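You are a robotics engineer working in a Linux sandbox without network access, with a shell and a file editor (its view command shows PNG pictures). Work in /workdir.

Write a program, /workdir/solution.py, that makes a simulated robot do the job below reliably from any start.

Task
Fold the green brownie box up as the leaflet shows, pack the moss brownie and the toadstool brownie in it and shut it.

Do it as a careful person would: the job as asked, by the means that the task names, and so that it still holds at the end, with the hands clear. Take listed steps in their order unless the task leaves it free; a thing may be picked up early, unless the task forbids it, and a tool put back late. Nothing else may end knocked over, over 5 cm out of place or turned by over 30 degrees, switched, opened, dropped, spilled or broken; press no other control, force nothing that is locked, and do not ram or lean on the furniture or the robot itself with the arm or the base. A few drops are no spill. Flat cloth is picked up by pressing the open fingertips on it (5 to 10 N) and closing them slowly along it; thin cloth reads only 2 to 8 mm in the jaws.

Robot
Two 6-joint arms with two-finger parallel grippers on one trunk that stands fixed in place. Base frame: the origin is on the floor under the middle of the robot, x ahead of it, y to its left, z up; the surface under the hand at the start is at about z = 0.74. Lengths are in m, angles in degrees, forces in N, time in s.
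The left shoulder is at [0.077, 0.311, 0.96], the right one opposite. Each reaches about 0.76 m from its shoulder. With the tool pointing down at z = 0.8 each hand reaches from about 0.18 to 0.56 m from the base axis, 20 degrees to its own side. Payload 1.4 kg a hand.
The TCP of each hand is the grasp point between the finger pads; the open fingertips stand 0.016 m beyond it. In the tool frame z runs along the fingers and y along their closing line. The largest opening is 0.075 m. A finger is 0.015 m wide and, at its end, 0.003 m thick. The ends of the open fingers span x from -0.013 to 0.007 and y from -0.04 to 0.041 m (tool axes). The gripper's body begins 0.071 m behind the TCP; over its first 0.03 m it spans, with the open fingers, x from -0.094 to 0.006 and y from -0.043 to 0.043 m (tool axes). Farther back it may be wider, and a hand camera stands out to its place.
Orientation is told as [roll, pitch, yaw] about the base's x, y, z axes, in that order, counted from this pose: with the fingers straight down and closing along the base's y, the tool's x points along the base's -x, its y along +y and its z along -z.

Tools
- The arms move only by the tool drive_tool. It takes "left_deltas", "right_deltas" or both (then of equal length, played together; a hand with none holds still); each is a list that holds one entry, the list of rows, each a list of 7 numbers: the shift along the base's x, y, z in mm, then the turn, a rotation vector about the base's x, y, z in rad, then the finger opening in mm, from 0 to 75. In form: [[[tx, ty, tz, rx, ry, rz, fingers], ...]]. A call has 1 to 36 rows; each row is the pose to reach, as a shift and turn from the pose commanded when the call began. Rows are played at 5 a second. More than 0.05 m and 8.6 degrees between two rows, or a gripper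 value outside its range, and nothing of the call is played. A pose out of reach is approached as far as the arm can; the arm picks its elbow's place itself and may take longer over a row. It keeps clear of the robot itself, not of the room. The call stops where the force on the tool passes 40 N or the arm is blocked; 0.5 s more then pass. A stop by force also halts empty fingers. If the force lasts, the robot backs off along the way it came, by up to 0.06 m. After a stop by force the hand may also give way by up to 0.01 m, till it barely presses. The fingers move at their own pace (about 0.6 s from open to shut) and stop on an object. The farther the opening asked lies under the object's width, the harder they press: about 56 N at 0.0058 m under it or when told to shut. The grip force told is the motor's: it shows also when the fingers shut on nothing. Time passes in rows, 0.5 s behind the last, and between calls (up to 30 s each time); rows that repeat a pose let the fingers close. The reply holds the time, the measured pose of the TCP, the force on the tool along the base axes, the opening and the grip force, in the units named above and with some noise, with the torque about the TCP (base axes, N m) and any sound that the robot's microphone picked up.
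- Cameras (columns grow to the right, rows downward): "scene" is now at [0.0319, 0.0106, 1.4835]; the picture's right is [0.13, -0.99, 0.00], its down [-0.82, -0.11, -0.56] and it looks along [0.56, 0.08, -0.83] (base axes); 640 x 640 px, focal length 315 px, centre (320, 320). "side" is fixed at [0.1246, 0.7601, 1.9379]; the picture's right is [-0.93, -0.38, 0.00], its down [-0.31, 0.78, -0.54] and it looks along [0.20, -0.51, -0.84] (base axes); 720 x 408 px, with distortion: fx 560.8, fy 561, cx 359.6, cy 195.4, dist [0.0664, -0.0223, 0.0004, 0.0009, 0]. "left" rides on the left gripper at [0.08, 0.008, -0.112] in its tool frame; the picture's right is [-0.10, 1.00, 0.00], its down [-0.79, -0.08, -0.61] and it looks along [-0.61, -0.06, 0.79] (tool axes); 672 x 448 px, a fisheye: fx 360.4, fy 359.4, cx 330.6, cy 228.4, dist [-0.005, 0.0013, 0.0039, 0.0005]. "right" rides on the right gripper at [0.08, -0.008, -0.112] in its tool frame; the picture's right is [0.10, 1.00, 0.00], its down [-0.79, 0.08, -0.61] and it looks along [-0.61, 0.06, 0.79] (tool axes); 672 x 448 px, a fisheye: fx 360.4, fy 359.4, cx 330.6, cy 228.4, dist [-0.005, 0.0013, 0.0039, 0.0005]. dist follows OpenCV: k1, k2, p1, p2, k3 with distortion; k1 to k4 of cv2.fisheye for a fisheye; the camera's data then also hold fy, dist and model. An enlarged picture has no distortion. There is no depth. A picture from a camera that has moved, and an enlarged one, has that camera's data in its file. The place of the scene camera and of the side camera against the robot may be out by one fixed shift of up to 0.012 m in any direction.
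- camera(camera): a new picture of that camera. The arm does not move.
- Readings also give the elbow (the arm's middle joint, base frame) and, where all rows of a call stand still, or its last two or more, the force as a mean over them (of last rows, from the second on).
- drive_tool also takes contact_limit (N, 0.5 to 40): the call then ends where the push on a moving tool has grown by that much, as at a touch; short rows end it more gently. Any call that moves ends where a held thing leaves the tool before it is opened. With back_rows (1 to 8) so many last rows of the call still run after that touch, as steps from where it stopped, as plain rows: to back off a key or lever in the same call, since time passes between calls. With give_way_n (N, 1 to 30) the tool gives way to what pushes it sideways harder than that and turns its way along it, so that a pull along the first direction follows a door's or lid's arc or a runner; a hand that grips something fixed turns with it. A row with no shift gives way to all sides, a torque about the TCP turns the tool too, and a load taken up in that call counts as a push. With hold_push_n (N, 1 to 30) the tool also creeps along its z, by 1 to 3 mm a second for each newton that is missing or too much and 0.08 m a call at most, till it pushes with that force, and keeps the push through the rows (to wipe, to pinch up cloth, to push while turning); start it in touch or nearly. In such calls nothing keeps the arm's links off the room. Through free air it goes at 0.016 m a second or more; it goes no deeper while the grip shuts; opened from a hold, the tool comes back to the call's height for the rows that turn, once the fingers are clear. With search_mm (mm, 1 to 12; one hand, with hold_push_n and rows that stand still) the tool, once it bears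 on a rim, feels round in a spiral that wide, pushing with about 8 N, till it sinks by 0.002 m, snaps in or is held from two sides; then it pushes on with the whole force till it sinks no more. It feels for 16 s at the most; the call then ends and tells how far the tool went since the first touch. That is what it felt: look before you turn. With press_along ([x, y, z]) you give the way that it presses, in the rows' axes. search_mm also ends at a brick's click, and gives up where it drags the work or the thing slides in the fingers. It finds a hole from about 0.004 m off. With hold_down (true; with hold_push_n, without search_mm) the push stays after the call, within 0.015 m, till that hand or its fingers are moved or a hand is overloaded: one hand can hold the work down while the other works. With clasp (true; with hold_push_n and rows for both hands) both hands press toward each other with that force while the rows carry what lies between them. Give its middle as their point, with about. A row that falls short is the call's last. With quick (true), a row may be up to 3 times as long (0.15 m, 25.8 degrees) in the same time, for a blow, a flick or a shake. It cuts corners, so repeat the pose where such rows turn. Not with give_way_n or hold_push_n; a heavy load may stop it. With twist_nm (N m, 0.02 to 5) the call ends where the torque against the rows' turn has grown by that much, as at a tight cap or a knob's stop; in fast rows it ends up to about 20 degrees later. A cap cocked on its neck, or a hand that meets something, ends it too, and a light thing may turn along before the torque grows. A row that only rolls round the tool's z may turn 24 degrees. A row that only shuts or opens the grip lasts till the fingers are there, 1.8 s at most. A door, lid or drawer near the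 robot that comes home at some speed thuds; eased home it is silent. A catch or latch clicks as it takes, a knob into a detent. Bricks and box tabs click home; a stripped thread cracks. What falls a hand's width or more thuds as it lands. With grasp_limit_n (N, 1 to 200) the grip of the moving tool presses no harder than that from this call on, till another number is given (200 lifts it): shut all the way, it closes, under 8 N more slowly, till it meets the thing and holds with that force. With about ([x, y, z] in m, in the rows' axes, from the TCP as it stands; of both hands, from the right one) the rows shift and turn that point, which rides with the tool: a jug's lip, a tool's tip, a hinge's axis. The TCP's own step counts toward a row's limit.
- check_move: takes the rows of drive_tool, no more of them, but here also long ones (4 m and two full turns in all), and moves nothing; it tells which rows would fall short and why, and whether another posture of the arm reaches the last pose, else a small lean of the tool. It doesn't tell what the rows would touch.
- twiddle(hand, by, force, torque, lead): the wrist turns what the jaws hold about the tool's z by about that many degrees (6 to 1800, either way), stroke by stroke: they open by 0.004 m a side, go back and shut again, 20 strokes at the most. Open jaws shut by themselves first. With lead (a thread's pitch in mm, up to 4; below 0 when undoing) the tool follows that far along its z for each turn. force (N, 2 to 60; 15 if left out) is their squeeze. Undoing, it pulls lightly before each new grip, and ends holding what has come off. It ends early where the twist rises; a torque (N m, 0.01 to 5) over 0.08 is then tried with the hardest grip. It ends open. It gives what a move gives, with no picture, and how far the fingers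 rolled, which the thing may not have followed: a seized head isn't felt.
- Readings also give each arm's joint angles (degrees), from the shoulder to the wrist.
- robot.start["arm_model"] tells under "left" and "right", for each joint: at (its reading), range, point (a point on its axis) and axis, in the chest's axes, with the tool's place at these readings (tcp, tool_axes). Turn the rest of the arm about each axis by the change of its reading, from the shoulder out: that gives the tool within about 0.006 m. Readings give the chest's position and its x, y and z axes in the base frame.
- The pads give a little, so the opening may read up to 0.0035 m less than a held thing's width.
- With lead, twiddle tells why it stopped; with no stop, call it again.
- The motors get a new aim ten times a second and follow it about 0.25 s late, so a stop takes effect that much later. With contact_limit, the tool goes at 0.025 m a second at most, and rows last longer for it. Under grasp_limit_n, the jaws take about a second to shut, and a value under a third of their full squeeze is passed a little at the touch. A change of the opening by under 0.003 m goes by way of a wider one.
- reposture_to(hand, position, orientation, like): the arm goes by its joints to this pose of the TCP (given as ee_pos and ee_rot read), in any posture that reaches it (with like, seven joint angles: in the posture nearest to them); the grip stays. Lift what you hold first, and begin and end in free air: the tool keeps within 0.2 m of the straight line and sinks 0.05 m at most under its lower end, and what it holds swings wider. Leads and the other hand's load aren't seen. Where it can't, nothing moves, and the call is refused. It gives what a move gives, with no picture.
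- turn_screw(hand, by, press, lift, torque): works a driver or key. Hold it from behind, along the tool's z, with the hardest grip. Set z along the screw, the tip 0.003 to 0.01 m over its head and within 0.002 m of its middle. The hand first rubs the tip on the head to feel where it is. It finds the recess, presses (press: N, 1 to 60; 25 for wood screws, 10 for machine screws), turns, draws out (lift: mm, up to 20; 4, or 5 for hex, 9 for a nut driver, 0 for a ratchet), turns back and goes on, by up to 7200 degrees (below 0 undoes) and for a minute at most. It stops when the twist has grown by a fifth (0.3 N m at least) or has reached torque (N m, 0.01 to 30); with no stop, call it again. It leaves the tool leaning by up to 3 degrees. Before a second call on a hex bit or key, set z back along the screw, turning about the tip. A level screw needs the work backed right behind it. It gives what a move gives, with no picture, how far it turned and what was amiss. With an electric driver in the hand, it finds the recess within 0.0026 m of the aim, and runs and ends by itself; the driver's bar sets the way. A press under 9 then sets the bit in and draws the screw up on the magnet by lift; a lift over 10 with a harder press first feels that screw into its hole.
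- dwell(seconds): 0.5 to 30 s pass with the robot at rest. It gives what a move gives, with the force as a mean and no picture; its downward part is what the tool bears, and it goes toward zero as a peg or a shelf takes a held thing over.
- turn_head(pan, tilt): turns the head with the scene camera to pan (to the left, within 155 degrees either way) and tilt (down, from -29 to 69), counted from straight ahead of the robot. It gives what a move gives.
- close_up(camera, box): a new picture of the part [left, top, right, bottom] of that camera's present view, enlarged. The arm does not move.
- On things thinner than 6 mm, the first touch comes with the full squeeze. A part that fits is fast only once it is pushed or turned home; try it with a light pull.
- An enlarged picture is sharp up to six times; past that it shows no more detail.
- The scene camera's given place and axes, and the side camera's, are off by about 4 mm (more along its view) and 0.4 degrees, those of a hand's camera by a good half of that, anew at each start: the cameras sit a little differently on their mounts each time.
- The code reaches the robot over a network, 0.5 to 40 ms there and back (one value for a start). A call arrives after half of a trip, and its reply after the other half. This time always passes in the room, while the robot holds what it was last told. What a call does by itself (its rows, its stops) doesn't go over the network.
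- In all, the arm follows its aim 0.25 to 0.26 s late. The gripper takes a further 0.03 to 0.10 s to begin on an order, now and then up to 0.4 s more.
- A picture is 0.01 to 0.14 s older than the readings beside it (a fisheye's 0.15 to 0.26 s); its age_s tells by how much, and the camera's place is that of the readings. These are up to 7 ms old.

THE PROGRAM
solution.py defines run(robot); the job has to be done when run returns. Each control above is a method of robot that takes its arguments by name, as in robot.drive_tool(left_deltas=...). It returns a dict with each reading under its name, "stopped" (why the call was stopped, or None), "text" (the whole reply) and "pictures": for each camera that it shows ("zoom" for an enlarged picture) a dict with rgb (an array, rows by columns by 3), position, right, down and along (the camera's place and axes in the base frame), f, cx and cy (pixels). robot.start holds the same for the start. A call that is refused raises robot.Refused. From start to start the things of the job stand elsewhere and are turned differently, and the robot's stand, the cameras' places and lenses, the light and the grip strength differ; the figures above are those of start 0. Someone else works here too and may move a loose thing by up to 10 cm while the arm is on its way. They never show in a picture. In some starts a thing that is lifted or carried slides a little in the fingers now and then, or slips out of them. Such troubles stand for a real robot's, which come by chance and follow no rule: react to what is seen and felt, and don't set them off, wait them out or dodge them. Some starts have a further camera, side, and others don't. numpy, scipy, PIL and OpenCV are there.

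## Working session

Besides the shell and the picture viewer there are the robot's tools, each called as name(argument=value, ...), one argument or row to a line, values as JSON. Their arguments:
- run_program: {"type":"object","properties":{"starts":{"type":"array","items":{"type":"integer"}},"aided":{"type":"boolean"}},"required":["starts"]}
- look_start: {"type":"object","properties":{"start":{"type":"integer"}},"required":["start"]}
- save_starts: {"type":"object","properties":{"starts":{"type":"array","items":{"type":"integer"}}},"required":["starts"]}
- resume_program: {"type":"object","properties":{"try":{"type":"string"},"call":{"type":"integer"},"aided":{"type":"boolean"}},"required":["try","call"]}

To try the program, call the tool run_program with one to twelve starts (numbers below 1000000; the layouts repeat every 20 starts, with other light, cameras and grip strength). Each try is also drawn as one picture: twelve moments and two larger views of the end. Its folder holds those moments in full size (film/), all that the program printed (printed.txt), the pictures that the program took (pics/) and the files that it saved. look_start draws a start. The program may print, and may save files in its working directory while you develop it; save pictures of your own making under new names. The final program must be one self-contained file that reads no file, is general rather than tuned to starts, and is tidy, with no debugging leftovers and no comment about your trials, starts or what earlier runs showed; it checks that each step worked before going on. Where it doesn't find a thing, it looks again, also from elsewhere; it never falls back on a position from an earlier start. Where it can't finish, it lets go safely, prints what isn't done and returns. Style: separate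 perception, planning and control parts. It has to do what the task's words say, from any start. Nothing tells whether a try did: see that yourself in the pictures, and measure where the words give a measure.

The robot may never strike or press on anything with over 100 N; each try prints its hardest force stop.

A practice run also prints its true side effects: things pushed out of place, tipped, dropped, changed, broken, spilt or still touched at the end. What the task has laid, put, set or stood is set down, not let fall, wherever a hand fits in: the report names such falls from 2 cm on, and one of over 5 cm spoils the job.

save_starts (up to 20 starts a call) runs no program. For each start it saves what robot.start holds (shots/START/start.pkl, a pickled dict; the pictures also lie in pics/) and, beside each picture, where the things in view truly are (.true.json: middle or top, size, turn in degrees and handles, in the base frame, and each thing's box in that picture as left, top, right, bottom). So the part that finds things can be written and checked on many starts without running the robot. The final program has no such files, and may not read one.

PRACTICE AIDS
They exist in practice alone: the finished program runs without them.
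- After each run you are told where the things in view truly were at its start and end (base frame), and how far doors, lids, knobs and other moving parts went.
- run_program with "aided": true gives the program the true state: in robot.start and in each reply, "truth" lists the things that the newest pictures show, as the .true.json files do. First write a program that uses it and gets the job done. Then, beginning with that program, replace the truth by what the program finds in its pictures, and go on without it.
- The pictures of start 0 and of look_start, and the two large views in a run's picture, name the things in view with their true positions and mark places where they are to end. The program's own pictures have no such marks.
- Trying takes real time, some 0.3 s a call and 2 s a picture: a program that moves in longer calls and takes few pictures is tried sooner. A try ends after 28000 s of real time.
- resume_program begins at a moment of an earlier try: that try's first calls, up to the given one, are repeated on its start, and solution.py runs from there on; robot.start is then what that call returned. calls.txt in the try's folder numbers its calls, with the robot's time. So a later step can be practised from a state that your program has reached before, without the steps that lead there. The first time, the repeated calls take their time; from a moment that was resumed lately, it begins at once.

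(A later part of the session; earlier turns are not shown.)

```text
Trying to fold the far side up: stopped in row 9 (left hand): the arm was blocked (hand on something outside); the commanded pose is now the measured one
Trying to fold the far side up: stopped in row 9 (left hand): the arm was blocked (hand on something outside); the commanded pose is now the measured one
Trying to fold the far side up: stopped in row 9 (left hand): the arm was blocked (hand on something outside); the commanded pose is now the measured one
Trying to fold the far side up: stopped in row 9 (left hand): the arm was blocked (hand on something outside); the commanded pose is now the measured one
Trying to fold the far side up: stopped in row 28 (left hand): the force on the tool passed its limit at 40 N (the readings are from after the stop); the commanded pose is now the measured one
Trying to fold the far side up: stopped in row 9 (left hand): the arm was blocked (hand on something outside); the commanded pose is now the measured one
Not done: fold the far side up; fold the far front ear in; fold the far back ear in; fold the near back ear in; roll the front wall over; click its tabs home; fold the far wing up; fold the near wing up; fold the flap up; pack the moss brownie; pack the toadstool brownie; tuck the lid in; press the lid shut.

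start 130: the program ran to its end; ended at 713 s after 404 calls; force stops 0; side effects: none; picture: runs/056_start130/film.png
truly, at the start (base frame, m): green brownie box middle [0.301, -0.074, 0.741], turned -179.0 degrees; moss brownie middle [0.508, 0.193, 0.758], turned 91.0 degrees; green brownie box inside top [0.301, -0.075, 0.743], turned -179.0 degrees; toadstool brownie middle [0.388, 0.19, 0.758], turned 91.0 degrees; green brownie box right side middle [0.198, -0.075, 0.741], turned to -0.0 degrees (shut 90.0, open 0.0); green brownie box front wall middle [0.299, 0.03, 0.741], turned to -0.0 degrees (shut 90.0, open 0.0); green brownie box back wall middle [0.303, -0.177, 0.741], turned to -0.0 degrees (shut 90.0, open 0.0); green brownie box right front ear middle [0.196, 0.023, 0.741], turned to -0.0 degrees (shut 90.0, open 0.0); green brownie box right back ear middle [0.199, -0.173, 0.741], turned to 0.0 degrees (shut 90.0, open 0.0); green brownie box left side middle [0.404, -0.072, 0.741], turned to -0.0 degrees (shut 90.0, open 0.0); green brownie box wall top middle [0.299, 0.065, 0.741], turned to -0.0 degrees (shut 90.0, open 0.0); marble brownie board middle [0.448, 0.192, 0.744], turned 91.0 degrees; green brownie box inner wall middle [0.298, 0.099, 0.741], turned to -0.0 degrees (shut 90.0, open 0.0); green brownie box left front ear middle [0.402, 0.026, 0.741], turned to -0.0 degrees (shut 90.0, open 0.0); green brownie box left back ear middle [0.405, -0.17, 0.741], turned to 0.0 degrees (shut 90.0, open 0.0); cottage fence middle [0.408, 0.425, 0.771], turned -90.0 degrees
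truly, at the end (base frame, m): green brownie box middle [0.422, -0.101, 0.741], turned -179.0 degrees; moss brownie middle [0.394, -0.112, 0.753], turned 2.0 degrees; green brownie box inside top [0.422, -0.102, 0.743], turned -179.0 degrees; toadstool brownie middle [0.455, -0.112, 0.753], turned 3.0 degrees; wafer ridge roll middle [0.298, 0.47, 0.76], turned 0.0 degrees; marble wafer board middle [0.298, 0.47, 0.748], turned -90.0 degrees; cottage fence middle [0.408, 0.425, 0.771], turned -90.0 degrees; cottage door middle [0.408, 0.522, 0.775], turned -90.0 degrees; forked fir half middle [0.458, 0.408, 0.788], turned -90.0 degrees; forked fir half middle [0.458, 0.512, 0.788], turned -90.0 degrees; fir drying rack middle [0.458, 0.46, 0.749], turned -90.0 degrees; pointed fir half middle [0.508, 0.408, 0.792], turned -90.0 degrees; pointed fir half middle [0.508, 0.512, 0.792], turned -90.0 degrees; green brownie box right back ear middle [0.382, -0.17, 0.773], turned to 89.5 degrees (shut 90.0, open 0.0); green brownie box back wall middle [0.424, -0.173, 0.773], turned to 88.1 degrees (shut 90.0, open 0.0); marble brownie board middle [0.448, 0.192, 0.744], turned 91.0 degrees
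truly, parts that move: green brownie box right side turns from 90 (shut) to 0 (open) degrees: -0 at the start, -0 to 160.8 on the way, 90.6 at the end; green brownie box front wall turns from 90 (shut) to 0 (open) degrees: -0 at the start, -6.4 to 90.4 on the way, 89.6 at the end; green brownie box back wall turns from 90 (shut) to 0 (open) degrees: -0 at the start, -2 to 90.4 on the way, 88.1 at the end; green brownie box right front ear turns from 90 (shut) to 0 (open) degrees: -0 at the start, -76.9 to 150.4 on the way, 89.6 at the end; green brownie box right back ear turns from 90 (shut) to 0 (open) degrees: 0 at the start, -76.9 to 152.6 on the way, 89.5 at the end; green brownie box left side turns from 90 (shut) to 0 (open) degrees: -0 at the start, -0 to 159.6 on the way, 89.8 at the end; green brownie box wall top turns from 90 (shut) to 0 (open) degrees: -0 at the start, -0.3 to 97.7 on the way, 81.4 at the end; green brownie box inner wall turns from 90 (shut) to 0 (open) degrees: -0 at the start, -0 to 110.1 on the way, 97.9 at the end
The box is folded, packed and shut.

start 132: the program ran to its end; ended at 715 s after 403 calls; force stops 0; side effects: none; picture: runs/056_start132/film.png
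truly, at the start (base frame, m): green brownie box middle [0.358, 0.021, 0.741], turned 161.0 degrees; moss brownie middle [0.465, 0.263, 0.758], turned 73.0 degrees; green brownie box inside top [0.357, 0.02, 0.743], turned 161.0 degrees; toadstool brownie middle [0.35, 0.298, 0.758], turned 73.0 degrees; green brownie box right back ear middle [0.228, -0.037, 0.741], turned to 0.0 degrees (shut 90.0, open 0.0); green brownie box back wall middle [0.323, -0.076, 0.741], turned to -0.0 degrees (shut 90.0, open 0.0); green brownie box right side middle [0.26, 0.056, 0.741], turned to -0.0 degrees (shut 90.0, open 0.0); marble brownie board middle [0.408, 0.281, 0.744], turned 73.0 degrees; green brownie box right lid wing middle [0.204, -0.142, 0.741], turned to 0.0 degrees (shut 90.0, open 0.0); green brownie box right front ear middle [0.293, 0.148, 0.741], turned to -0.0 degrees (shut 90.0, open 0.0); green brownie box lid middle [0.291, -0.168, 0.741], turned to -0.0 degrees (shut 90.0, open 0.0); green brownie box inner wall middle [0.415, 0.184, 0.741], turned to -0.0 degrees (shut 90.0, open 0.0); green brownie box left back ear middle [0.422, -0.105, 0.741], turned to 0.0 degrees (shut 90.0, open 0.0); cottage fence middle [0.358, 0.475, 0.771], turned -90.0 degrees; forked fir half middle [0.408, 0.458, 0.788], turned -90.0 degrees; green brownie box wall top middle [0.403, 0.152, 0.741], turned to -0.0 degrees (shut 90.0, open 0.0)
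truly, at the end (base frame, m): green brownie box middle [0.401, -0.103, 0.741], turned -180.0 degrees; moss brownie middle [0.37, -0.114, 0.753], turned 1.0 degrees; green brownie box inside top [0.401, -0.104, 0.743], turned -180.0 degrees; toadstool brownie middle [0.43, -0.115, 0.753], turned 0.0 degrees; cottage fence middle [0.358, 0.475, 0.771], turned -90.0 degrees; wafer ridge roll middle [0.248, 0.52, 0.76], turned 0.0 degrees; forked fir half middle [0.408, 0.458, 0.788], turned -90.0 degrees; marble wafer board middle [0.248, 0.52, 0.748], turned -90.0 degrees; cottage door middle [0.358, 0.572, 0.775], turned -90.0 degrees; pointed fir half middle [0.458, 0.458, 0.792], turned -90.0 degrees; fir drying rack middle [0.408, 0.51, 0.749], turned -90.0 degrees; forked fir half middle [0.408, 0.562, 0.788], turned -90.0 degrees; marble brownie board middle [0.408, 0.281, 0.744], turned 73.0 degrees; pointed fir half middle [0.458, 0.562, 0.792], turned -90.0 degrees; green brownie box right back ear middle [0.36, -0.171, 0.773], turned to 89.5 degrees (shut 90.0, open 0.0); green brownie box back wall middle [0.401, -0.175, 0.773], turned to 88.1 degrees (shut 90.0, open 0.0)
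truly, parts that move: green brownie box right back ear turns from 90 (shut) to 0 (open) degrees: 0 at the start, -76.8 to 153 on the way, 89.5 at the end; green brownie box back wall turns from 90 (shut) to 0 (open) degrees: -0 at the start, -2.2 to 90.4 on the way, 88.1 at the end; green brownie box right side turns from 90 (shut) to 0 (open) degrees: -0 at the start, -0 to 160.7 on the way, 90.9 at the end; green brownie box right lid wing turns from 90 (shut) to 0 (open) degrees: 0 at the start, -0.3 to 158.1 on the way, 93.3 at the end; green brownie box right front ear turns from 90 (shut) to 0 (open) degrees: -0 at the start, -76.9 to 150.9 on the way, 89.6 at the end; green brownie box lid turns from 90 (shut) to 0 (open) degrees: -0 at the start, -1 to 94.8 on the way, 94.7 at the end; green brownie box inner wall turns from 90 (shut) to 0 (open) degrees: -0 at the start, -0 to 108.2 on the way, 97.6 at the end; green brownie box left back ear turns from 90 (shut) to 0 (open) degrees: 0 at the start, -76.9 to 150.7 on the way, 89.5 at the end
The box is folded, packed and shut.

start 133: the program ran to its end; ended at 1188 s after 766 calls; force stops 1, the hardest at 40 N; side effects: bake box front is still touched; bake box inner is still touched; picture: runs/056_start133/film.png
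truly, at the start (base frame, m): green brownie box middle [0.447, -0.144, 0.741], turned 179.0 degrees; moss brownie middle [0.452, 0.139, 0.758], turned -88.0 degrees; green brownie box inside top [0.447, -0.145, 0.743], turned 179.0 degrees; toadstool brownie middle [0.572, 0.142, 0.758], turned -88.0 degrees; green brownie box lid flap middle [0.44, -0.438, 0.741], turned to -0.0 degrees (shut 90.0, open 0.0); wafer ridge roll middle [0.348, 0.37, 0.76], turned 0.0 degrees; marble wafer board middle [0.348, 0.37, 0.748], turned -90.0 degrees; green brownie box right lid wing middle [0.352, -0.346, 0.741], turned to 0.0 degrees (shut 90.0, open 0.0); cottage door middle [0.458, 0.422, 0.775], turned -90.0 degrees; green brownie box lid middle [0.442, -0.345, 0.741], turned to -0.0 degrees (shut 90.0, open 0.0); cottage fence middle [0.458, 0.325, 0.771], turned -90.0 degrees; forked fir half middle [0.508, 0.412, 0.788], turned -90.0 degrees; green brownie box left lid wing middle [0.532, -0.35, 0.741], turned to 0.0 degrees (shut 90.0, open 0.0); green brownie box right back ear middle [0.342, -0.239, 0.741], turned to 0.0 degrees (shut 90.0, open 0.0); forked fir half middle [0.508, 0.308, 0.788], turned -90.0 degrees; fir drying rack middle [0.508, 0.36, 0.749], turned -90.0 degrees
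truly, at the end (base frame, m): green brownie box middle [0.405, -0.113, 0.742], turned 175.0 degrees; moss brownie middle [0.452, 0.139, 0.758], turned -88.0 degrees; green brownie box inside top [0.405, -0.115, 0.743], turned 175.0 degrees; toadstool brownie middle [0.572, 0.142, 0.758], turned -88.0 degrees; green brownie box wall top middle [0.411, -0.043, 0.807], turned to 51.3 degrees (shut 90.0, open 0.0); green brownie box inner wall middle [0.409, -0.06, 0.782], turned to 101.7 degrees (shut 90.0, open 0.0); green brownie box front wall middle [0.411, -0.041, 0.773], turned to 88.1 degrees (shut 90.0, open 0.0); green brownie box right front ear middle [0.369, -0.042, 0.772], turned to 89.6 degrees (shut 90.0, open 0.0); green brownie box left front ear middle [0.453, -0.048, 0.773], turned to 89.5 degrees (shut 90.0, open 0.0); green brownie box right back ear middle [0.358, -0.179, 0.772], turned to 88.5 degrees (shut 90.0, open 0.0); green brownie box right side middle [0.335, -0.108, 0.773], turned to 91.3 degrees (shut 90.0, open 0.0); green brownie box left side middle [0.477, -0.119, 0.773], turned to 89.3 degrees (shut 90.0, open 0.0); green brownie box back wall middle [0.397, -0.216, 0.741], turned to 0.0 degrees (shut 90.0, open 0.0); green brownie box left back ear middle [0.442, -0.189, 0.773], turned to 81.2 degrees (shut 90.0, open 0.0); green brownie box right lid wing middle [0.299, -0.31, 0.742], turned to 0.8 degrees (shut 90.0, open 0.0); green brownie box lid middle [0.389, -0.314, 0.741], turned to -0.0 degrees (shut 90.0, open 0.0)
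truly, parts that move: green brownie box lid flap turns from 90 (shut) to 0 (open) degrees: -0 at the start, -0 to 0.6 on the way, 0.4 at the end; green brownie box right lid wing turns from 90 (shut) to 0 (open) degrees: 0 at the start, 0 to 0.8 on the way, 0.8 at the end; green brownie box lid turns from 90 (shut) to 0 (open) degrees: -0 at the start, -0.8 to 0.3 on the way, -0 at the end; green brownie box left lid wing turns from 90 (shut) to 0 (open) degrees: 0 at the start, 0 to 0.6 on the way, 0.4 at the end; green brownie box right back ear turns from 90 (shut) to 0 (open) degrees: 0 at the start, -77.5 to 153.1 on the way, 88.5 at the end; green brownie box right side turns from 90 (shut) to 0 (open) degrees: -0 at the start, -0 to 160.9 on the way, 91.3 at the end; green brownie box back wall turns from 90 (shut) to 0 (open) degrees: -0 at the start, -2.4 to 8.8 on the way, 0 at the end; green brownie box right front ear turns from 90 (shut) to 0 (open) degrees: -0 at the start, -77.5 to 151.8 on the way, 89.6 at the end
Trying to loosen the far side: stopped in row 6 (right hand): the force on the tool passed its limit at 40 N (the readings are from after the stop); the commanded pose is now the measured one
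Trying to click its tabs home: the tabs didn't click
Trying to click its tabs home: the tabs didn't click
Trying to click its tabs home: the tabs didn't click
Trying to click its tabs home: the tabs didn't click
Trying to click its tabs home: the tabs didn't click
Trying to click its tabs home: the tabs didn't click
Trying to click its tabs home: the tabs didn't click
halted

start 135: the program ran to its end; ended at 694 s after 387 calls; force stops 0; side effects: none; picture: runs/056_start135/film.png
truly, at the start (base frame, m): green brownie box middle [0.305, -0.119, 0.741], turned 176.0 degrees; moss brownie middle [0.519, 0.138, 0.758], turned 81.0 degrees; green brownie box inside top [0.305, -0.121, 0.743], turned 176.0 degrees; toadstool brownie middle [0.401, 0.156, 0.758], turned 81.0 degrees; cottage door middle [0.358, 0.472, 0.775], turned -90.0 degrees; forked fir half middle [0.408, 0.462, 0.788], turned -90.0 degrees; pointed fir half middle [0.458, 0.462, 0.792], turned -90.0 degrees; wafer ridge roll middle [0.248, 0.42, 0.76], turned 0.0 degrees; cottage fence middle [0.358, 0.375, 0.771], turned -90.0 degrees; fir drying rack middle [0.408, 0.41, 0.749], turned -90.0 degrees; marble wafer board middle [0.248, 0.42, 0.748], turned -90.0 degrees; forked fir half middle [0.408, 0.358, 0.788], turned -90.0 degrees; pointed fir half middle [0.458, 0.358, 0.792], turned -90.0 degrees; green brownie box back wall middle [0.298, -0.222, 0.741], turned to -0.0 degrees (shut 90.0, open 0.0); green brownie box left side middle [0.408, -0.126, 0.741], turned to -0.0 degrees (shut 90.0, open 0.0); green brownie box right side middle [0.202, -0.113, 0.741], turned to -0.0 degrees (shut 90.0, open 0.0)
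truly, at the end (base frame, m): green brownie box middle [0.406, -0.102, 0.741], turned -177.0 degrees; moss brownie middle [0.379, -0.119, 0.753], turned 4.0 degrees; green brownie box inside top [0.406, -0.104, 0.743], turned -177.0 degrees; toadstool brownie middle [0.438, -0.111, 0.753], turned 3.0 degrees; wafer ridge roll middle [0.248, 0.42, 0.76], turned 0.0 degrees; cottage door middle [0.358, 0.472, 0.775], turned -90.0 degrees; marble wafer board middle [0.248, 0.42, 0.748], turned -90.0 degrees; cottage fence middle [0.358, 0.375, 0.771], turned -90.0 degrees; forked fir half middle [0.408, 0.462, 0.788], turned -90.0 degrees; forked fir half middle [0.408, 0.358, 0.788], turned -90.0 degrees; fir drying rack middle [0.408, 0.41, 0.749], turned -90.0 degrees; pointed fir half middle [0.458, 0.462, 0.792], turned -90.0 degrees; pointed fir half middle [0.458, 0.358, 0.792], turned -90.0 degrees; green brownie box right back ear middle [0.368, -0.173, 0.773], turned to 89.5 degrees (shut 90.0, open 0.0); green brownie box back wall middle [0.41, -0.175, 0.773], turned to 88.1 degrees (shut 90.0, open 0.0); green brownie box left back ear middle [0.452, -0.168, 0.773], turned to 89.5 degrees (shut 90.0, open 0.0)
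truly, parts that move: green brownie box back wall turns from 90 (shut) to 0 (open) degrees: -0 at the start, -1.8 to 90.4 on the way, 88.1 at the end; green brownie box left side turns from 90 (shut) to 0 (open) degrees: -0 at the start, -0 to 160.3 on the way, 90.1 at the end; green brownie box right side turns from 90 (shut) to 0 (open) degrees: -0 at the start, -0 to 160.8 on the way, 90.2 at the end; green brownie box lid flap turns from 90 (shut) to 0 (open) degrees: -0 at the start, -16.3 to 114.3 on the way, 85.2 at the end; green brownie box lid turns from 90 (shut) to 0 (open) degrees: -0 at the start, -0.6 to 94.8 on the way, 94.7 at the end; green brownie box right lid wing turns from 90 (shut) to 0 (open) degrees: 0 at the start, -0.2 to 157 on the way, 93.2 at the end; green brownie box left lid wing turns from 90 (shut) to 0 (open) degrees: 0 at the start, -0.4 to 155.9 on the way, 92.6 at the end; green brownie box left back ear turns from 90 (shut) to 0 (open) degrees: 0 at the start, -75.3 to 151 on the way, 89.5 at the end
The box is folded, packed and shut.

start 136: the program ran to its end; ended at 782 s after 452 calls; force stops 0; side effects: none; picture: runs/056_start136/film.png
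truly, at the start (base frame, m): green brownie box middle [0.352, -0.098, 0.741], turned -171.0 degrees; moss brownie middle [0.576, 0.132, 0.758], turned 95.0 degrees; green brownie box inside top [0.353, -0.099, 0.743], turned -171.0 degrees; toadstool brownie middle [0.457, 0.122, 0.758], turned 95.0 degrees; forked fir half middle [0.458, 0.308, 0.788], turned -90.0 degrees; cottage fence middle [0.408, 0.325, 0.771], turned -90.0 degrees; pointed fir half middle [0.508, 0.308, 0.792], turned -90.0 degrees; green brownie box right side middle [0.251, -0.114, 0.741], turned to -0.0 degrees (shut 90.0, open 0.0); green brownie box right back ear middle [0.266, -0.21, 0.741], turned to 0.0 degrees (shut 90.0, open 0.0); green brownie box back wall middle [0.369, -0.199, 0.741], turned to -0.0 degrees (shut 90.0, open 0.0); wafer ridge roll middle [0.298, 0.37, 0.76], turned 0.0 degrees; fir drying rack middle [0.458, 0.36, 0.749], turned -90.0 degrees; green brownie box inner wall middle [0.325, 0.073, 0.741], turned to -0.0 degrees (shut 90.0, open 0.0); marble wafer board middle [0.298, 0.37, 0.748], turned -90.0 degrees; forked fir half middle [0.458, 0.412, 0.788], turned -90.0 degrees; marble brownie board middle [0.517, 0.127, 0.744], turned 95.0 degrees
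truly, at the end (base frame, m): green brownie box middle [0.416, -0.098, 0.741], turned -179.0 degrees; moss brownie middle [0.387, -0.111, 0.753], turned 4.0 degrees; green brownie box inside top [0.416, -0.1, 0.743], turned -179.0 degrees; toadstool brownie middle [0.448, -0.107, 0.753], turned 2.0 degrees; wafer ridge roll middle [0.298, 0.37, 0.76], turned 0.0 degrees; marble wafer board middle [0.298, 0.37, 0.748], turned -90.0 degrees; cottage door middle [0.408, 0.422, 0.775], turned -90.0 degrees; cottage fence middle [0.408, 0.325, 0.771], turned -90.0 degrees; forked fir half middle [0.458, 0.412, 0.788], turned -90.0 degrees; forked fir half middle [0.458, 0.308, 0.788], turned -90.0 degrees; fir drying rack middle [0.458, 0.36, 0.749], turned -90.0 degrees; pointed fir half middle [0.508, 0.412, 0.792], turned -90.0 degrees; pointed fir half middle [0.508, 0.308, 0.792], turned -90.0 degrees; green brownie box right back ear middle [0.376, -0.167, 0.773], turned to 89.5 degrees (shut 90.0, open 0.0); green brownie box back wall middle [0.418, -0.17, 0.773], turned to 88.1 degrees (shut 90.0, open 0.0); green brownie box left back ear middle [0.46, -0.165, 0.773], turned to 89.5 degrees (shut 90.0, open 0.0)
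truly, parts that move: green brownie box right side turns from 90 (shut) to 0 (open) degrees: -0 at the start, -0 to 160.9 on the way, 90.9 at the end; green brownie box right back ear turns from 90 (shut) to 0 (open) degrees: 0 at the start, -77.2 to 152.3 on the way, 89.5 at the end; green brownie box back wall turns from 90 (shut) to 0 (open) degrees: -0 at the start, -2.1 to 90.4 on the way, 88.1 at the end; green brownie box inner wall turns from 90 (shut) to 0 (open) degrees: -0 at the start, -0 to 113.6 on the way, 98.7 at the end; green brownie box right lid wing turns from 90 (shut) to 0 (open) degrees: 0 at the start, 0 to 158.1 on the way, 93 at the end; green brownie box lid flap turns from 90 (shut) to 0 (open) degrees: -0 at the start, -18.7 to 119.6 on the way, 85.2 at the end; green brownie box lid turns from 90 (shut) to 0 (open) degrees: -0 at the start, -1.1 to 94.8 on the way, 94.7 at the end; green brownie box left back ear turns from 90 (shut) to 0 (open) degrees: 0 at the start, -74.1 to 151 on the way, 89.5 at the end
The box is folded, packed and shut.

start 137: the program ran to its end; ended at 734 s after 420 calls; force stops 0; side effects: none; picture: runs/056_start137/film.png
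truly, at the start (base frame, m): green brownie box middle [0.352, -0.173, 0.741], turned -165.0 degrees; moss brownie middle [0.553, 0.045, 0.758], turned -7.0 degrees; green brownie box inside top [0.352, -0.175, 0.743], turned -165.0 degrees; toadstool brownie middle [0.568, 0.164, 0.758], turned -7.0 degrees; cottage door middle [0.408, 0.422, 0.775], turned -90.0 degrees; forked fir half middle [0.458, 0.412, 0.788], turned -90.0 degrees; wafer ridge roll middle [0.298, 0.37, 0.76], turned 0.0 degrees; pointed fir half middle [0.508, 0.412, 0.792], turned -90.0 degrees; marble wafer board middle [0.298, 0.37, 0.748], turned -90.0 degrees; cottage fence middle [0.408, 0.325, 0.771], turned -90.0 degrees; fir drying rack middle [0.458, 0.36, 0.749], turned -90.0 degrees; forked fir half middle [0.458, 0.308, 0.788], turned -90.0 degrees; green brownie box right back ear middle [0.278, -0.294, 0.741], turned to 0.0 degrees (shut 90.0, open 0.0); green brownie box back wall middle [0.378, -0.273, 0.741], turned to -0.0 degrees (shut 90.0, open 0.0); green brownie box right side middle [0.252, -0.2, 0.741], turned to -0.0 degrees (shut 90.0, open 0.0); pointed fir half middle [0.508, 0.308, 0.792], turned -90.0 degrees
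truly, at the end (base frame, m): green brownie box middle [0.42, -0.093, 0.741], turned -180.0 degrees; moss brownie middle [0.387, -0.099, 0.753], turned 5.0 degrees; green brownie box inside top [0.42, -0.095, 0.743], turned -180.0 degrees; toadstool brownie middle [0.447, -0.097, 0.753], turned 4.0 degrees; wafer ridge roll middle [0.298, 0.37, 0.76], turned 0.0 degrees; marble wafer board middle [0.298, 0.37, 0.748], turned -90.0 degrees; cottage door middle [0.408, 0.422, 0.775], turned -90.0 degrees; cottage fence middle [0.408, 0.325, 0.771], turned -90.0 degrees; forked fir half middle [0.458, 0.412, 0.788], turned -90.0 degrees; forked fir half middle [0.458, 0.308, 0.788], turned -90.0 degrees; fir drying rack middle [0.458, 0.36, 0.749], turned -90.0 degrees; pointed fir half middle [0.508, 0.412, 0.792], turned -90.0 degrees; pointed fir half middle [0.508, 0.308, 0.792], turned -90.0 degrees; green brownie box right back ear middle [0.378, -0.162, 0.773], turned to 89.5 degrees (shut 90.0, open 0.0); green brownie box back wall middle [0.42, -0.166, 0.773], turned to 88.1 degrees (shut 90.0, open 0.0); green brownie box left back ear middle [0.462, -0.161, 0.773], turned to 89.5 degrees (shut 90.0, open 0.0)
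truly, parts that move: green brownie box right back ear turns from 90 (shut) to 0 (open) degrees: 0 at the start, -76.8 to 153.5 on the way, 89.5 at the end; green brownie box back wall turns from 90 (shut) to 0 (open) degrees: -0 at the start, -2.3 to 90.4 on the way, 88.1 at the end; green brownie box right side turns from 90 (shut) to 0 (open) degrees: -0 at the start, -0 to 160.7 on the way, 89.8 at the end; green brownie box right lid wing turns from 90 (shut) to 0 (open) degrees: 0 at the start, -0.4 to 157.8 on the way, 93.2 at the end; green brownie box lid turns from 90 (shut) to 0 (open) degrees: -0 at the start, -1.3 to 94.8 on the way, 94.7 at the end; green brownie box lid flap turns from 90 (shut) to 0 (open) degrees: -0 at the start, -20.4 to 123.2 on the way, 85.2 at the end; green brownie box left back ear turns from 90 (shut) to 0 (open) degrees: 0 at the start, -76.7 to 150.3 on the way, 89.5 at the end; green brownie box left side turns from 90 (shut) to 0 (open) degrees: -0 at the start, -0 to 160.7 on the way, 88.8 at the end
Trying to loosen the near side: row 1 (row 1: the arm would meet the robot's body; short by 0.014 m and 1.0 degrees)
The box is folded, packed and shut.

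start 139: the program ran to its end; ended at 699 s after 398 calls; force stops 0; side effects: none; picture: runs/056_start139/film.png
truly, at the start (base frame, m): green brownie box middle [0.345, -0.189, 0.741], turned -170.0 degrees; moss brownie middle [0.554, 0.114, 0.758], turned 107.0 degrees; green brownie box inside top [0.345, -0.191, 0.743], turned -170.0 degrees; toadstool brownie middle [0.44, 0.079, 0.758], turned 107.0 degrees; cottage door middle [0.408, 0.372, 0.775], turned -90.0 degrees; forked fir half middle [0.458, 0.362, 0.788], turned -90.0 degrees; green brownie box right side middle [0.244, -0.208, 0.741], turned to -0.0 degrees (shut 90.0, open 0.0); green brownie box front wall middle [0.326, -0.087, 0.741], turned to -0.0 degrees (shut 90.0, open 0.0); green brownie box right front ear middle [0.226, -0.112, 0.741], turned to -0.0 degrees (shut 90.0, open 0.0); pointed fir half middle [0.508, 0.362, 0.792], turned -90.0 degrees; wafer ridge roll middle [0.298, 0.32, 0.76], turned 0.0 degrees; green brownie box wall top middle [0.32, -0.053, 0.741], turned to -0.0 degrees (shut 90.0, open 0.0); marble wafer board middle [0.298, 0.32, 0.748], turned -90.0 degrees; green brownie box inner wall middle [0.314, -0.019, 0.741], turned to -0.0 degrees (shut 90.0, open 0.0); cottage fence middle [0.408, 0.275, 0.771], turned -90.0 degrees; green brownie box right back ear middle [0.262, -0.304, 0.741], turned to 0.0 degrees (shut 90.0, open 0.0)
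truly, at the end (base frame, m): green brownie box middle [0.393, -0.094, 0.741], turned -180.0 degrees; moss brownie middle [0.362, -0.107, 0.753], turned 2.0 degrees; green brownie box inside top [0.393, -0.095, 0.743], turned -180.0 degrees; toadstool brownie middle [0.423, -0.107, 0.753], turned 1.0 degrees; wafer ridge roll middle [0.298, 0.32, 0.76], turned 0.0 degrees; marble wafer board middle [0.298, 0.32, 0.748], turned -90.0 degrees; cottage door middle [0.408, 0.372, 0.775], turned -90.0 degrees; forked fir half middle [0.458, 0.362, 0.788], turned -90.0 degrees; cottage fence middle [0.408, 0.275, 0.771], turned -90.0 degrees; fir drying rack middle [0.458, 0.31, 0.749], turned -90.0 degrees; pointed fir half middle [0.508, 0.362, 0.792], turned -90.0 degrees; forked fir half middle [0.458, 0.258, 0.788], turned -90.0 degrees; green brownie box right back ear middle [0.351, -0.162, 0.773], turned to 89.5 degrees (shut 90.0, open 0.0); green brownie box back wall middle [0.393, -0.166, 0.773], turned to 88.1 degrees (shut 90.0, open 0.0); pointed fir half middle [0.508, 0.258, 0.792], turned -90.0 degrees; green brownie box left back ear middle [0.435, -0.162, 0.773], turned to 89.5 degrees (shut 90.0, open 0.0)
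truly, parts that move: green brownie box right side turns from 90 (shut) to 0 (open) degrees: -0 at the start, -0 to 160.8 on the way, 89.8 at the end; green brownie box front wall turns from 90 (shut) to 0 (open) degrees: -0 at the start, -6 to 90.4 on the way, 89.6 at the end; green brownie box right front ear turns from 90 (shut) to 0 (open) degrees: -0 at the start, -77.1 to 150.9 on the way, 89.6 at the end; green brownie box wall top turns from 90 (shut) to 0 (open) degrees: -0 at the start, -0.3 to 97.8 on the way, 81.2 at the end; green brownie box inner wall turns from 90 (shut) to 0 (open) degrees: -0 at the start, -0 to 109.7 on the way, 98.1 at the end; green brownie box right back ear turns from 90 (shut) to 0 (open) degrees: 0 at the start, -77 to 148.9 on the way, 89.5 at the end; green brownie box right lid wing turns from 90 (shut) to 0 (open) degrees: 0 at the start, -0.4 to 158.4 on the way, 93.2 at the end; green brownie box lid turns from 90 (shut) to 0 (open) degrees: -0 at the start, -0.5 to 94.8 on the way, 94.7 at the end
The box is folded, packed and shut.

start 140: the program ran to its end; ended at 1104 s after 692 calls; force stops 0; side effects: none; picture: runs/056_start140/film.png
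truly, at the start (base frame, m): green brownie box middle [0.409, -0.101, 0.741], turned 162.0 degrees; moss brownie middle [0.554, 0.136, 0.758], turned -113.0 degrees; green brownie box inside top [0.409, -0.103, 0.743], turned 162.0 degrees; toadstool brownie middle [0.664, 0.089, 0.758], turned -113.0 degrees; green brownie box back wall middle [0.377, -0.199, 0.741], turned to -0.0 degrees (shut 90.0, open 0.0); cottage door middle [0.408, 0.422, 0.775], turned -90.0 degrees; green brownie box right back ear middle [0.281, -0.161, 0.741], turned to 0.0 degrees (shut 90.0, open 0.0); green brownie box lid middle [0.346, -0.292, 0.741], turned to -0.0 degrees (shut 90.0, open 0.0); forked fir half middle [0.458, 0.412, 0.788], turned -90.0 degrees; green brownie box right lid wing middle [0.259, -0.267, 0.741], turned to 0.0 degrees (shut 90.0, open 0.0); wafer ridge roll middle [0.298, 0.37, 0.76], turned 0.0 degrees; green brownie box right side middle [0.312, -0.068, 0.741], turned to -0.0 degrees (shut 90.0, open 0.0); green brownie box left back ear middle [0.476, -0.226, 0.741], turned to 0.0 degrees (shut 90.0, open 0.0); marble wafer board middle [0.298, 0.37, 0.748], turned -90.0 degrees; green brownie box left lid wing middle [0.43, -0.324, 0.741], turned to 0.0 degrees (shut 90.0, open 0.0); pointed fir half middle [0.508, 0.412, 0.792], turned -90.0 degrees
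truly, at the end (base frame, m): green brownie box middle [0.384, -0.117, 0.742], turned 175.0 degrees; moss brownie middle [0.554, 0.136, 0.758], turned -113.0 degrees; green brownie box inside top [0.384, -0.119, 0.743], turned 175.0 degrees; toadstool brownie middle [0.664, 0.089, 0.758], turned -113.0 degrees; wafer ridge roll middle [0.298, 0.37, 0.76], turned 0.0 degrees; marble wafer board middle [0.298, 0.37, 0.748], turned -90.0 degrees; green brownie box lid flap middle [0.358, -0.41, 0.742], turned to 0.5 degrees (shut 90.0, open 0.0); cottage door middle [0.408, 0.422, 0.775], turned -90.0 degrees; green brownie box right lid wing middle [0.276, -0.313, 0.742], turned to 0.7 degrees (shut 90.0, open 0.0); green brownie box lid middle [0.366, -0.317, 0.741], turned to 0.0 degrees (shut 90.0, open 0.0); cottage fence middle [0.408, 0.325, 0.771], turned -90.0 degrees; forked fir half middle [0.458, 0.412, 0.788], turned -90.0 degrees; forked fir half middle [0.458, 0.308, 0.788], turned -90.0 degrees; fir drying rack middle [0.458, 0.36, 0.749], turned -90.0 degrees; green brownie box left lid wing middle [0.456, -0.329, 0.742], turned to 0.4 degrees (shut 90.0, open 0.0); pointed fir half middle [0.508, 0.412, 0.792], turned -90.0 degrees
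truly, parts that move: green brownie box back wall turns from 90 (shut) to 0 (open) degrees: -0 at the start, -2.4 to 8.6 on the way, -0.1 at the end; green brownie box right back ear turns from 90 (shut) to 0 (open) degrees: 0 at the start, -77.5 to 154.8 on the way, 89.8 at the end; green brownie box lid turns from 90 (shut) to 0 (open) degrees: -0 at the start, -0.2 to 0.2 on the way, 0 at the end; green brownie box right lid wing turns from 90 (shut) to 0 (open) degrees: 0 at the start, 0 to 0.7 on the way, 0.7 at the end; green brownie box right side turns from 90 (shut) to 0 (open) degrees: -0 at the start, -0 to 160.9 on the way, 91.4 at the end; green brownie box left back ear turns from 90 (shut) to 0 (open) degrees: 0 at the start, -73.8 to 148.4 on the way, 85.8 at the end; green brownie box left lid wing turns from 90 (shut) to 0 (open) degrees: 0 at the start, 0 to 0.6 on the way, 0.4 at the end; green brownie box lid flap turns from 90 (shut) to 0 (open) degrees: -0 at the start, -0 to 0.5 on the way, 0.5 at the end
Trying to click its tabs home: the tabs didn't click
Trying to click its tabs home: the tabs didn't click
Trying to click its tabs home: the tabs didn't click
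Trying to click its tabs home: the tabs didn't click
Trying to click its tabs home: the tabs didn't click
Trying to click its tabs home: the tabs didn't click
Trying to click its tabs home: the tabs didn't click
Trying to click its tabs home: the tabs didn't click
Not done: roll the front wall over; click its tabs home; fold the far wing up; fold the near wing up; fold the flap up; pack the moss brownie; pack the toadstool brownie; tuck the lid in; press the lid shut.

start 145: the program ran to its end; ended at 779 s after 459 calls; force stops 0; side effects: none; picture: runs/056_start145/film.png
truly, at the start (base frame, m): green brownie box middle [0.331, -0.052, 0.741], turned -175.0 degrees; moss brownie middle [0.467, 0.325, 0.758], turned 103.0 degrees; green brownie box inside top [0.331, -0.054, 0.743], turned -175.0 degrees; toadstool brownie middle [0.35, 0.298, 0.758], turned 103.0 degrees; wafer ridge roll middle [0.298, 0.52, 0.76], turned 0.0 degrees; marble wafer board middle [0.298, 0.52, 0.748], turned -90.0 degrees; green brownie box back wall middle [0.341, -0.155, 0.741], turned to -0.0 degrees (shut 90.0, open 0.0); cottage door middle [0.408, 0.572, 0.775], turned -90.0 degrees; green brownie box right side middle [0.229, -0.062, 0.741], turned to -0.0 degrees (shut 90.0, open 0.0); green brownie box left side middle [0.434, -0.042, 0.741], turned to -0.0 degrees (shut 90.0, open 0.0); green brownie box right back ear middle [0.238, -0.159, 0.741], turned to 0.0 degrees (shut 90.0, open 0.0); green brownie box front wall middle [0.322, 0.051, 0.741], turned to -0.0 degrees (shut 90.0, open 0.0); green brownie box left back ear middle [0.443, -0.14, 0.741], turned to 0.0 degrees (shut 90.0, open 0.0); cottage fence middle [0.408,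 0.475, 0.771], turned -90.0 degrees; forked fir half middle [0.458, 0.562, 0.788], turned -90.0 degrees; green brownie box right front ear middle [0.22, 0.036, 0.741], turned to -0.0 degrees (shut 90.0, open 0.0)
truly, at the end (base frame, m): green brownie box middle [0.415, -0.108, 0.741], turned 180.0 degrees; moss brownie middle [0.387, -0.111, 0.753], turned 5.0 degrees; green brownie box inside top [0.415, -0.109, 0.743], turned 180.0 degrees; wafer ridge roll middle [0.298, 0.52, 0.76], turned 0.0 degrees; marble wafer board middle [0.298, 0.52, 0.748], turned -90.0 degrees; cottage fence middle [0.408, 0.475, 0.771], turned -90.0 degrees; forked fir half middle [0.458, 0.458, 0.788], turned -90.0 degrees; cottage door middle [0.408, 0.572, 0.775], turned -90.0 degrees; marble brownie board middle [0.408, 0.311, 0.744], turned 103.0 degrees; forked fir half middle [0.458, 0.562, 0.788], turned -90.0 degrees; fir drying rack middle [0.458, 0.51, 0.749], turned -90.0 degrees; pointed fir half middle [0.508, 0.458, 0.792], turned -90.0 degrees; pointed fir half middle [0.508, 0.562, 0.792], turned -90.0 degrees; green brownie box right back ear middle [0.373, -0.176, 0.772], turned to 89.5 degrees (shut 90.0, open 0.0); green brownie box back wall middle [0.414, -0.18, 0.773], turned to 88.2 degrees (shut 90.0, open 0.0); green brownie box left back ear middle [0.456, -0.176, 0.773], turned to 89.5 degrees (shut 90.0, open 0.0)
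truly, parts that move: green brownie box back wall turns from 90 (shut) to 0 (open) degrees: -0 at the start, -1.7 to 90.4 on the way, 88.2 at the end; green brownie box right side turns from 90 (shut) to 0 (open) degrees: -0 at the start, -0 to 161.1 on the way, 91.1 at the end; green brownie box left side turns from 90 (shut) to 0 (open) degrees: -0 at the start, -0 to 159.4 on the way, 89.8 at the end; green brownie box right back ear turns from 90 (shut) to 0 (open) degrees: 0 at the start, -78.1 to 152.5 on the way, 89.5 at the end; green brownie box front wall turns from 90 (shut) to 0 (open) degrees: -0 at the start, -4.9 to 90.4 on the way, 89.6 at the end; green brownie box left back ear turns from 90 (shut) to 0 (open) degrees: 0 at the start, -72.4 to 149.2 on the way, 89.5 at the end; green brownie box right front ear turns from 90 (shut) to 0 (open) degrees: -0 at the start, -78.2 to 150.4 on the way, 89.6 at the end; green brownie box lid flap turns from 90 (shut) to 0 (open) degrees: -0 at the start, -13.6 to 124.6 on the way, 85.2 at the end
Trying to pack the moss brownie: stopped in row 9 (left hand): the held thing left the tool; the commanded pose is now the measured one
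The box is folded, packed and shut.
```

```bash
cd /workdir && cp -r dev/src dev/old/src_056 && wc -l dev/src/*
```

```text
  248 dev/src/a_geometry.py
  483 dev/src/b_perception.py
  270 dev/src/c_planning.py
  195 dev/src/d_control.py
  612 dev/src/e_job.py
 1808 total
```

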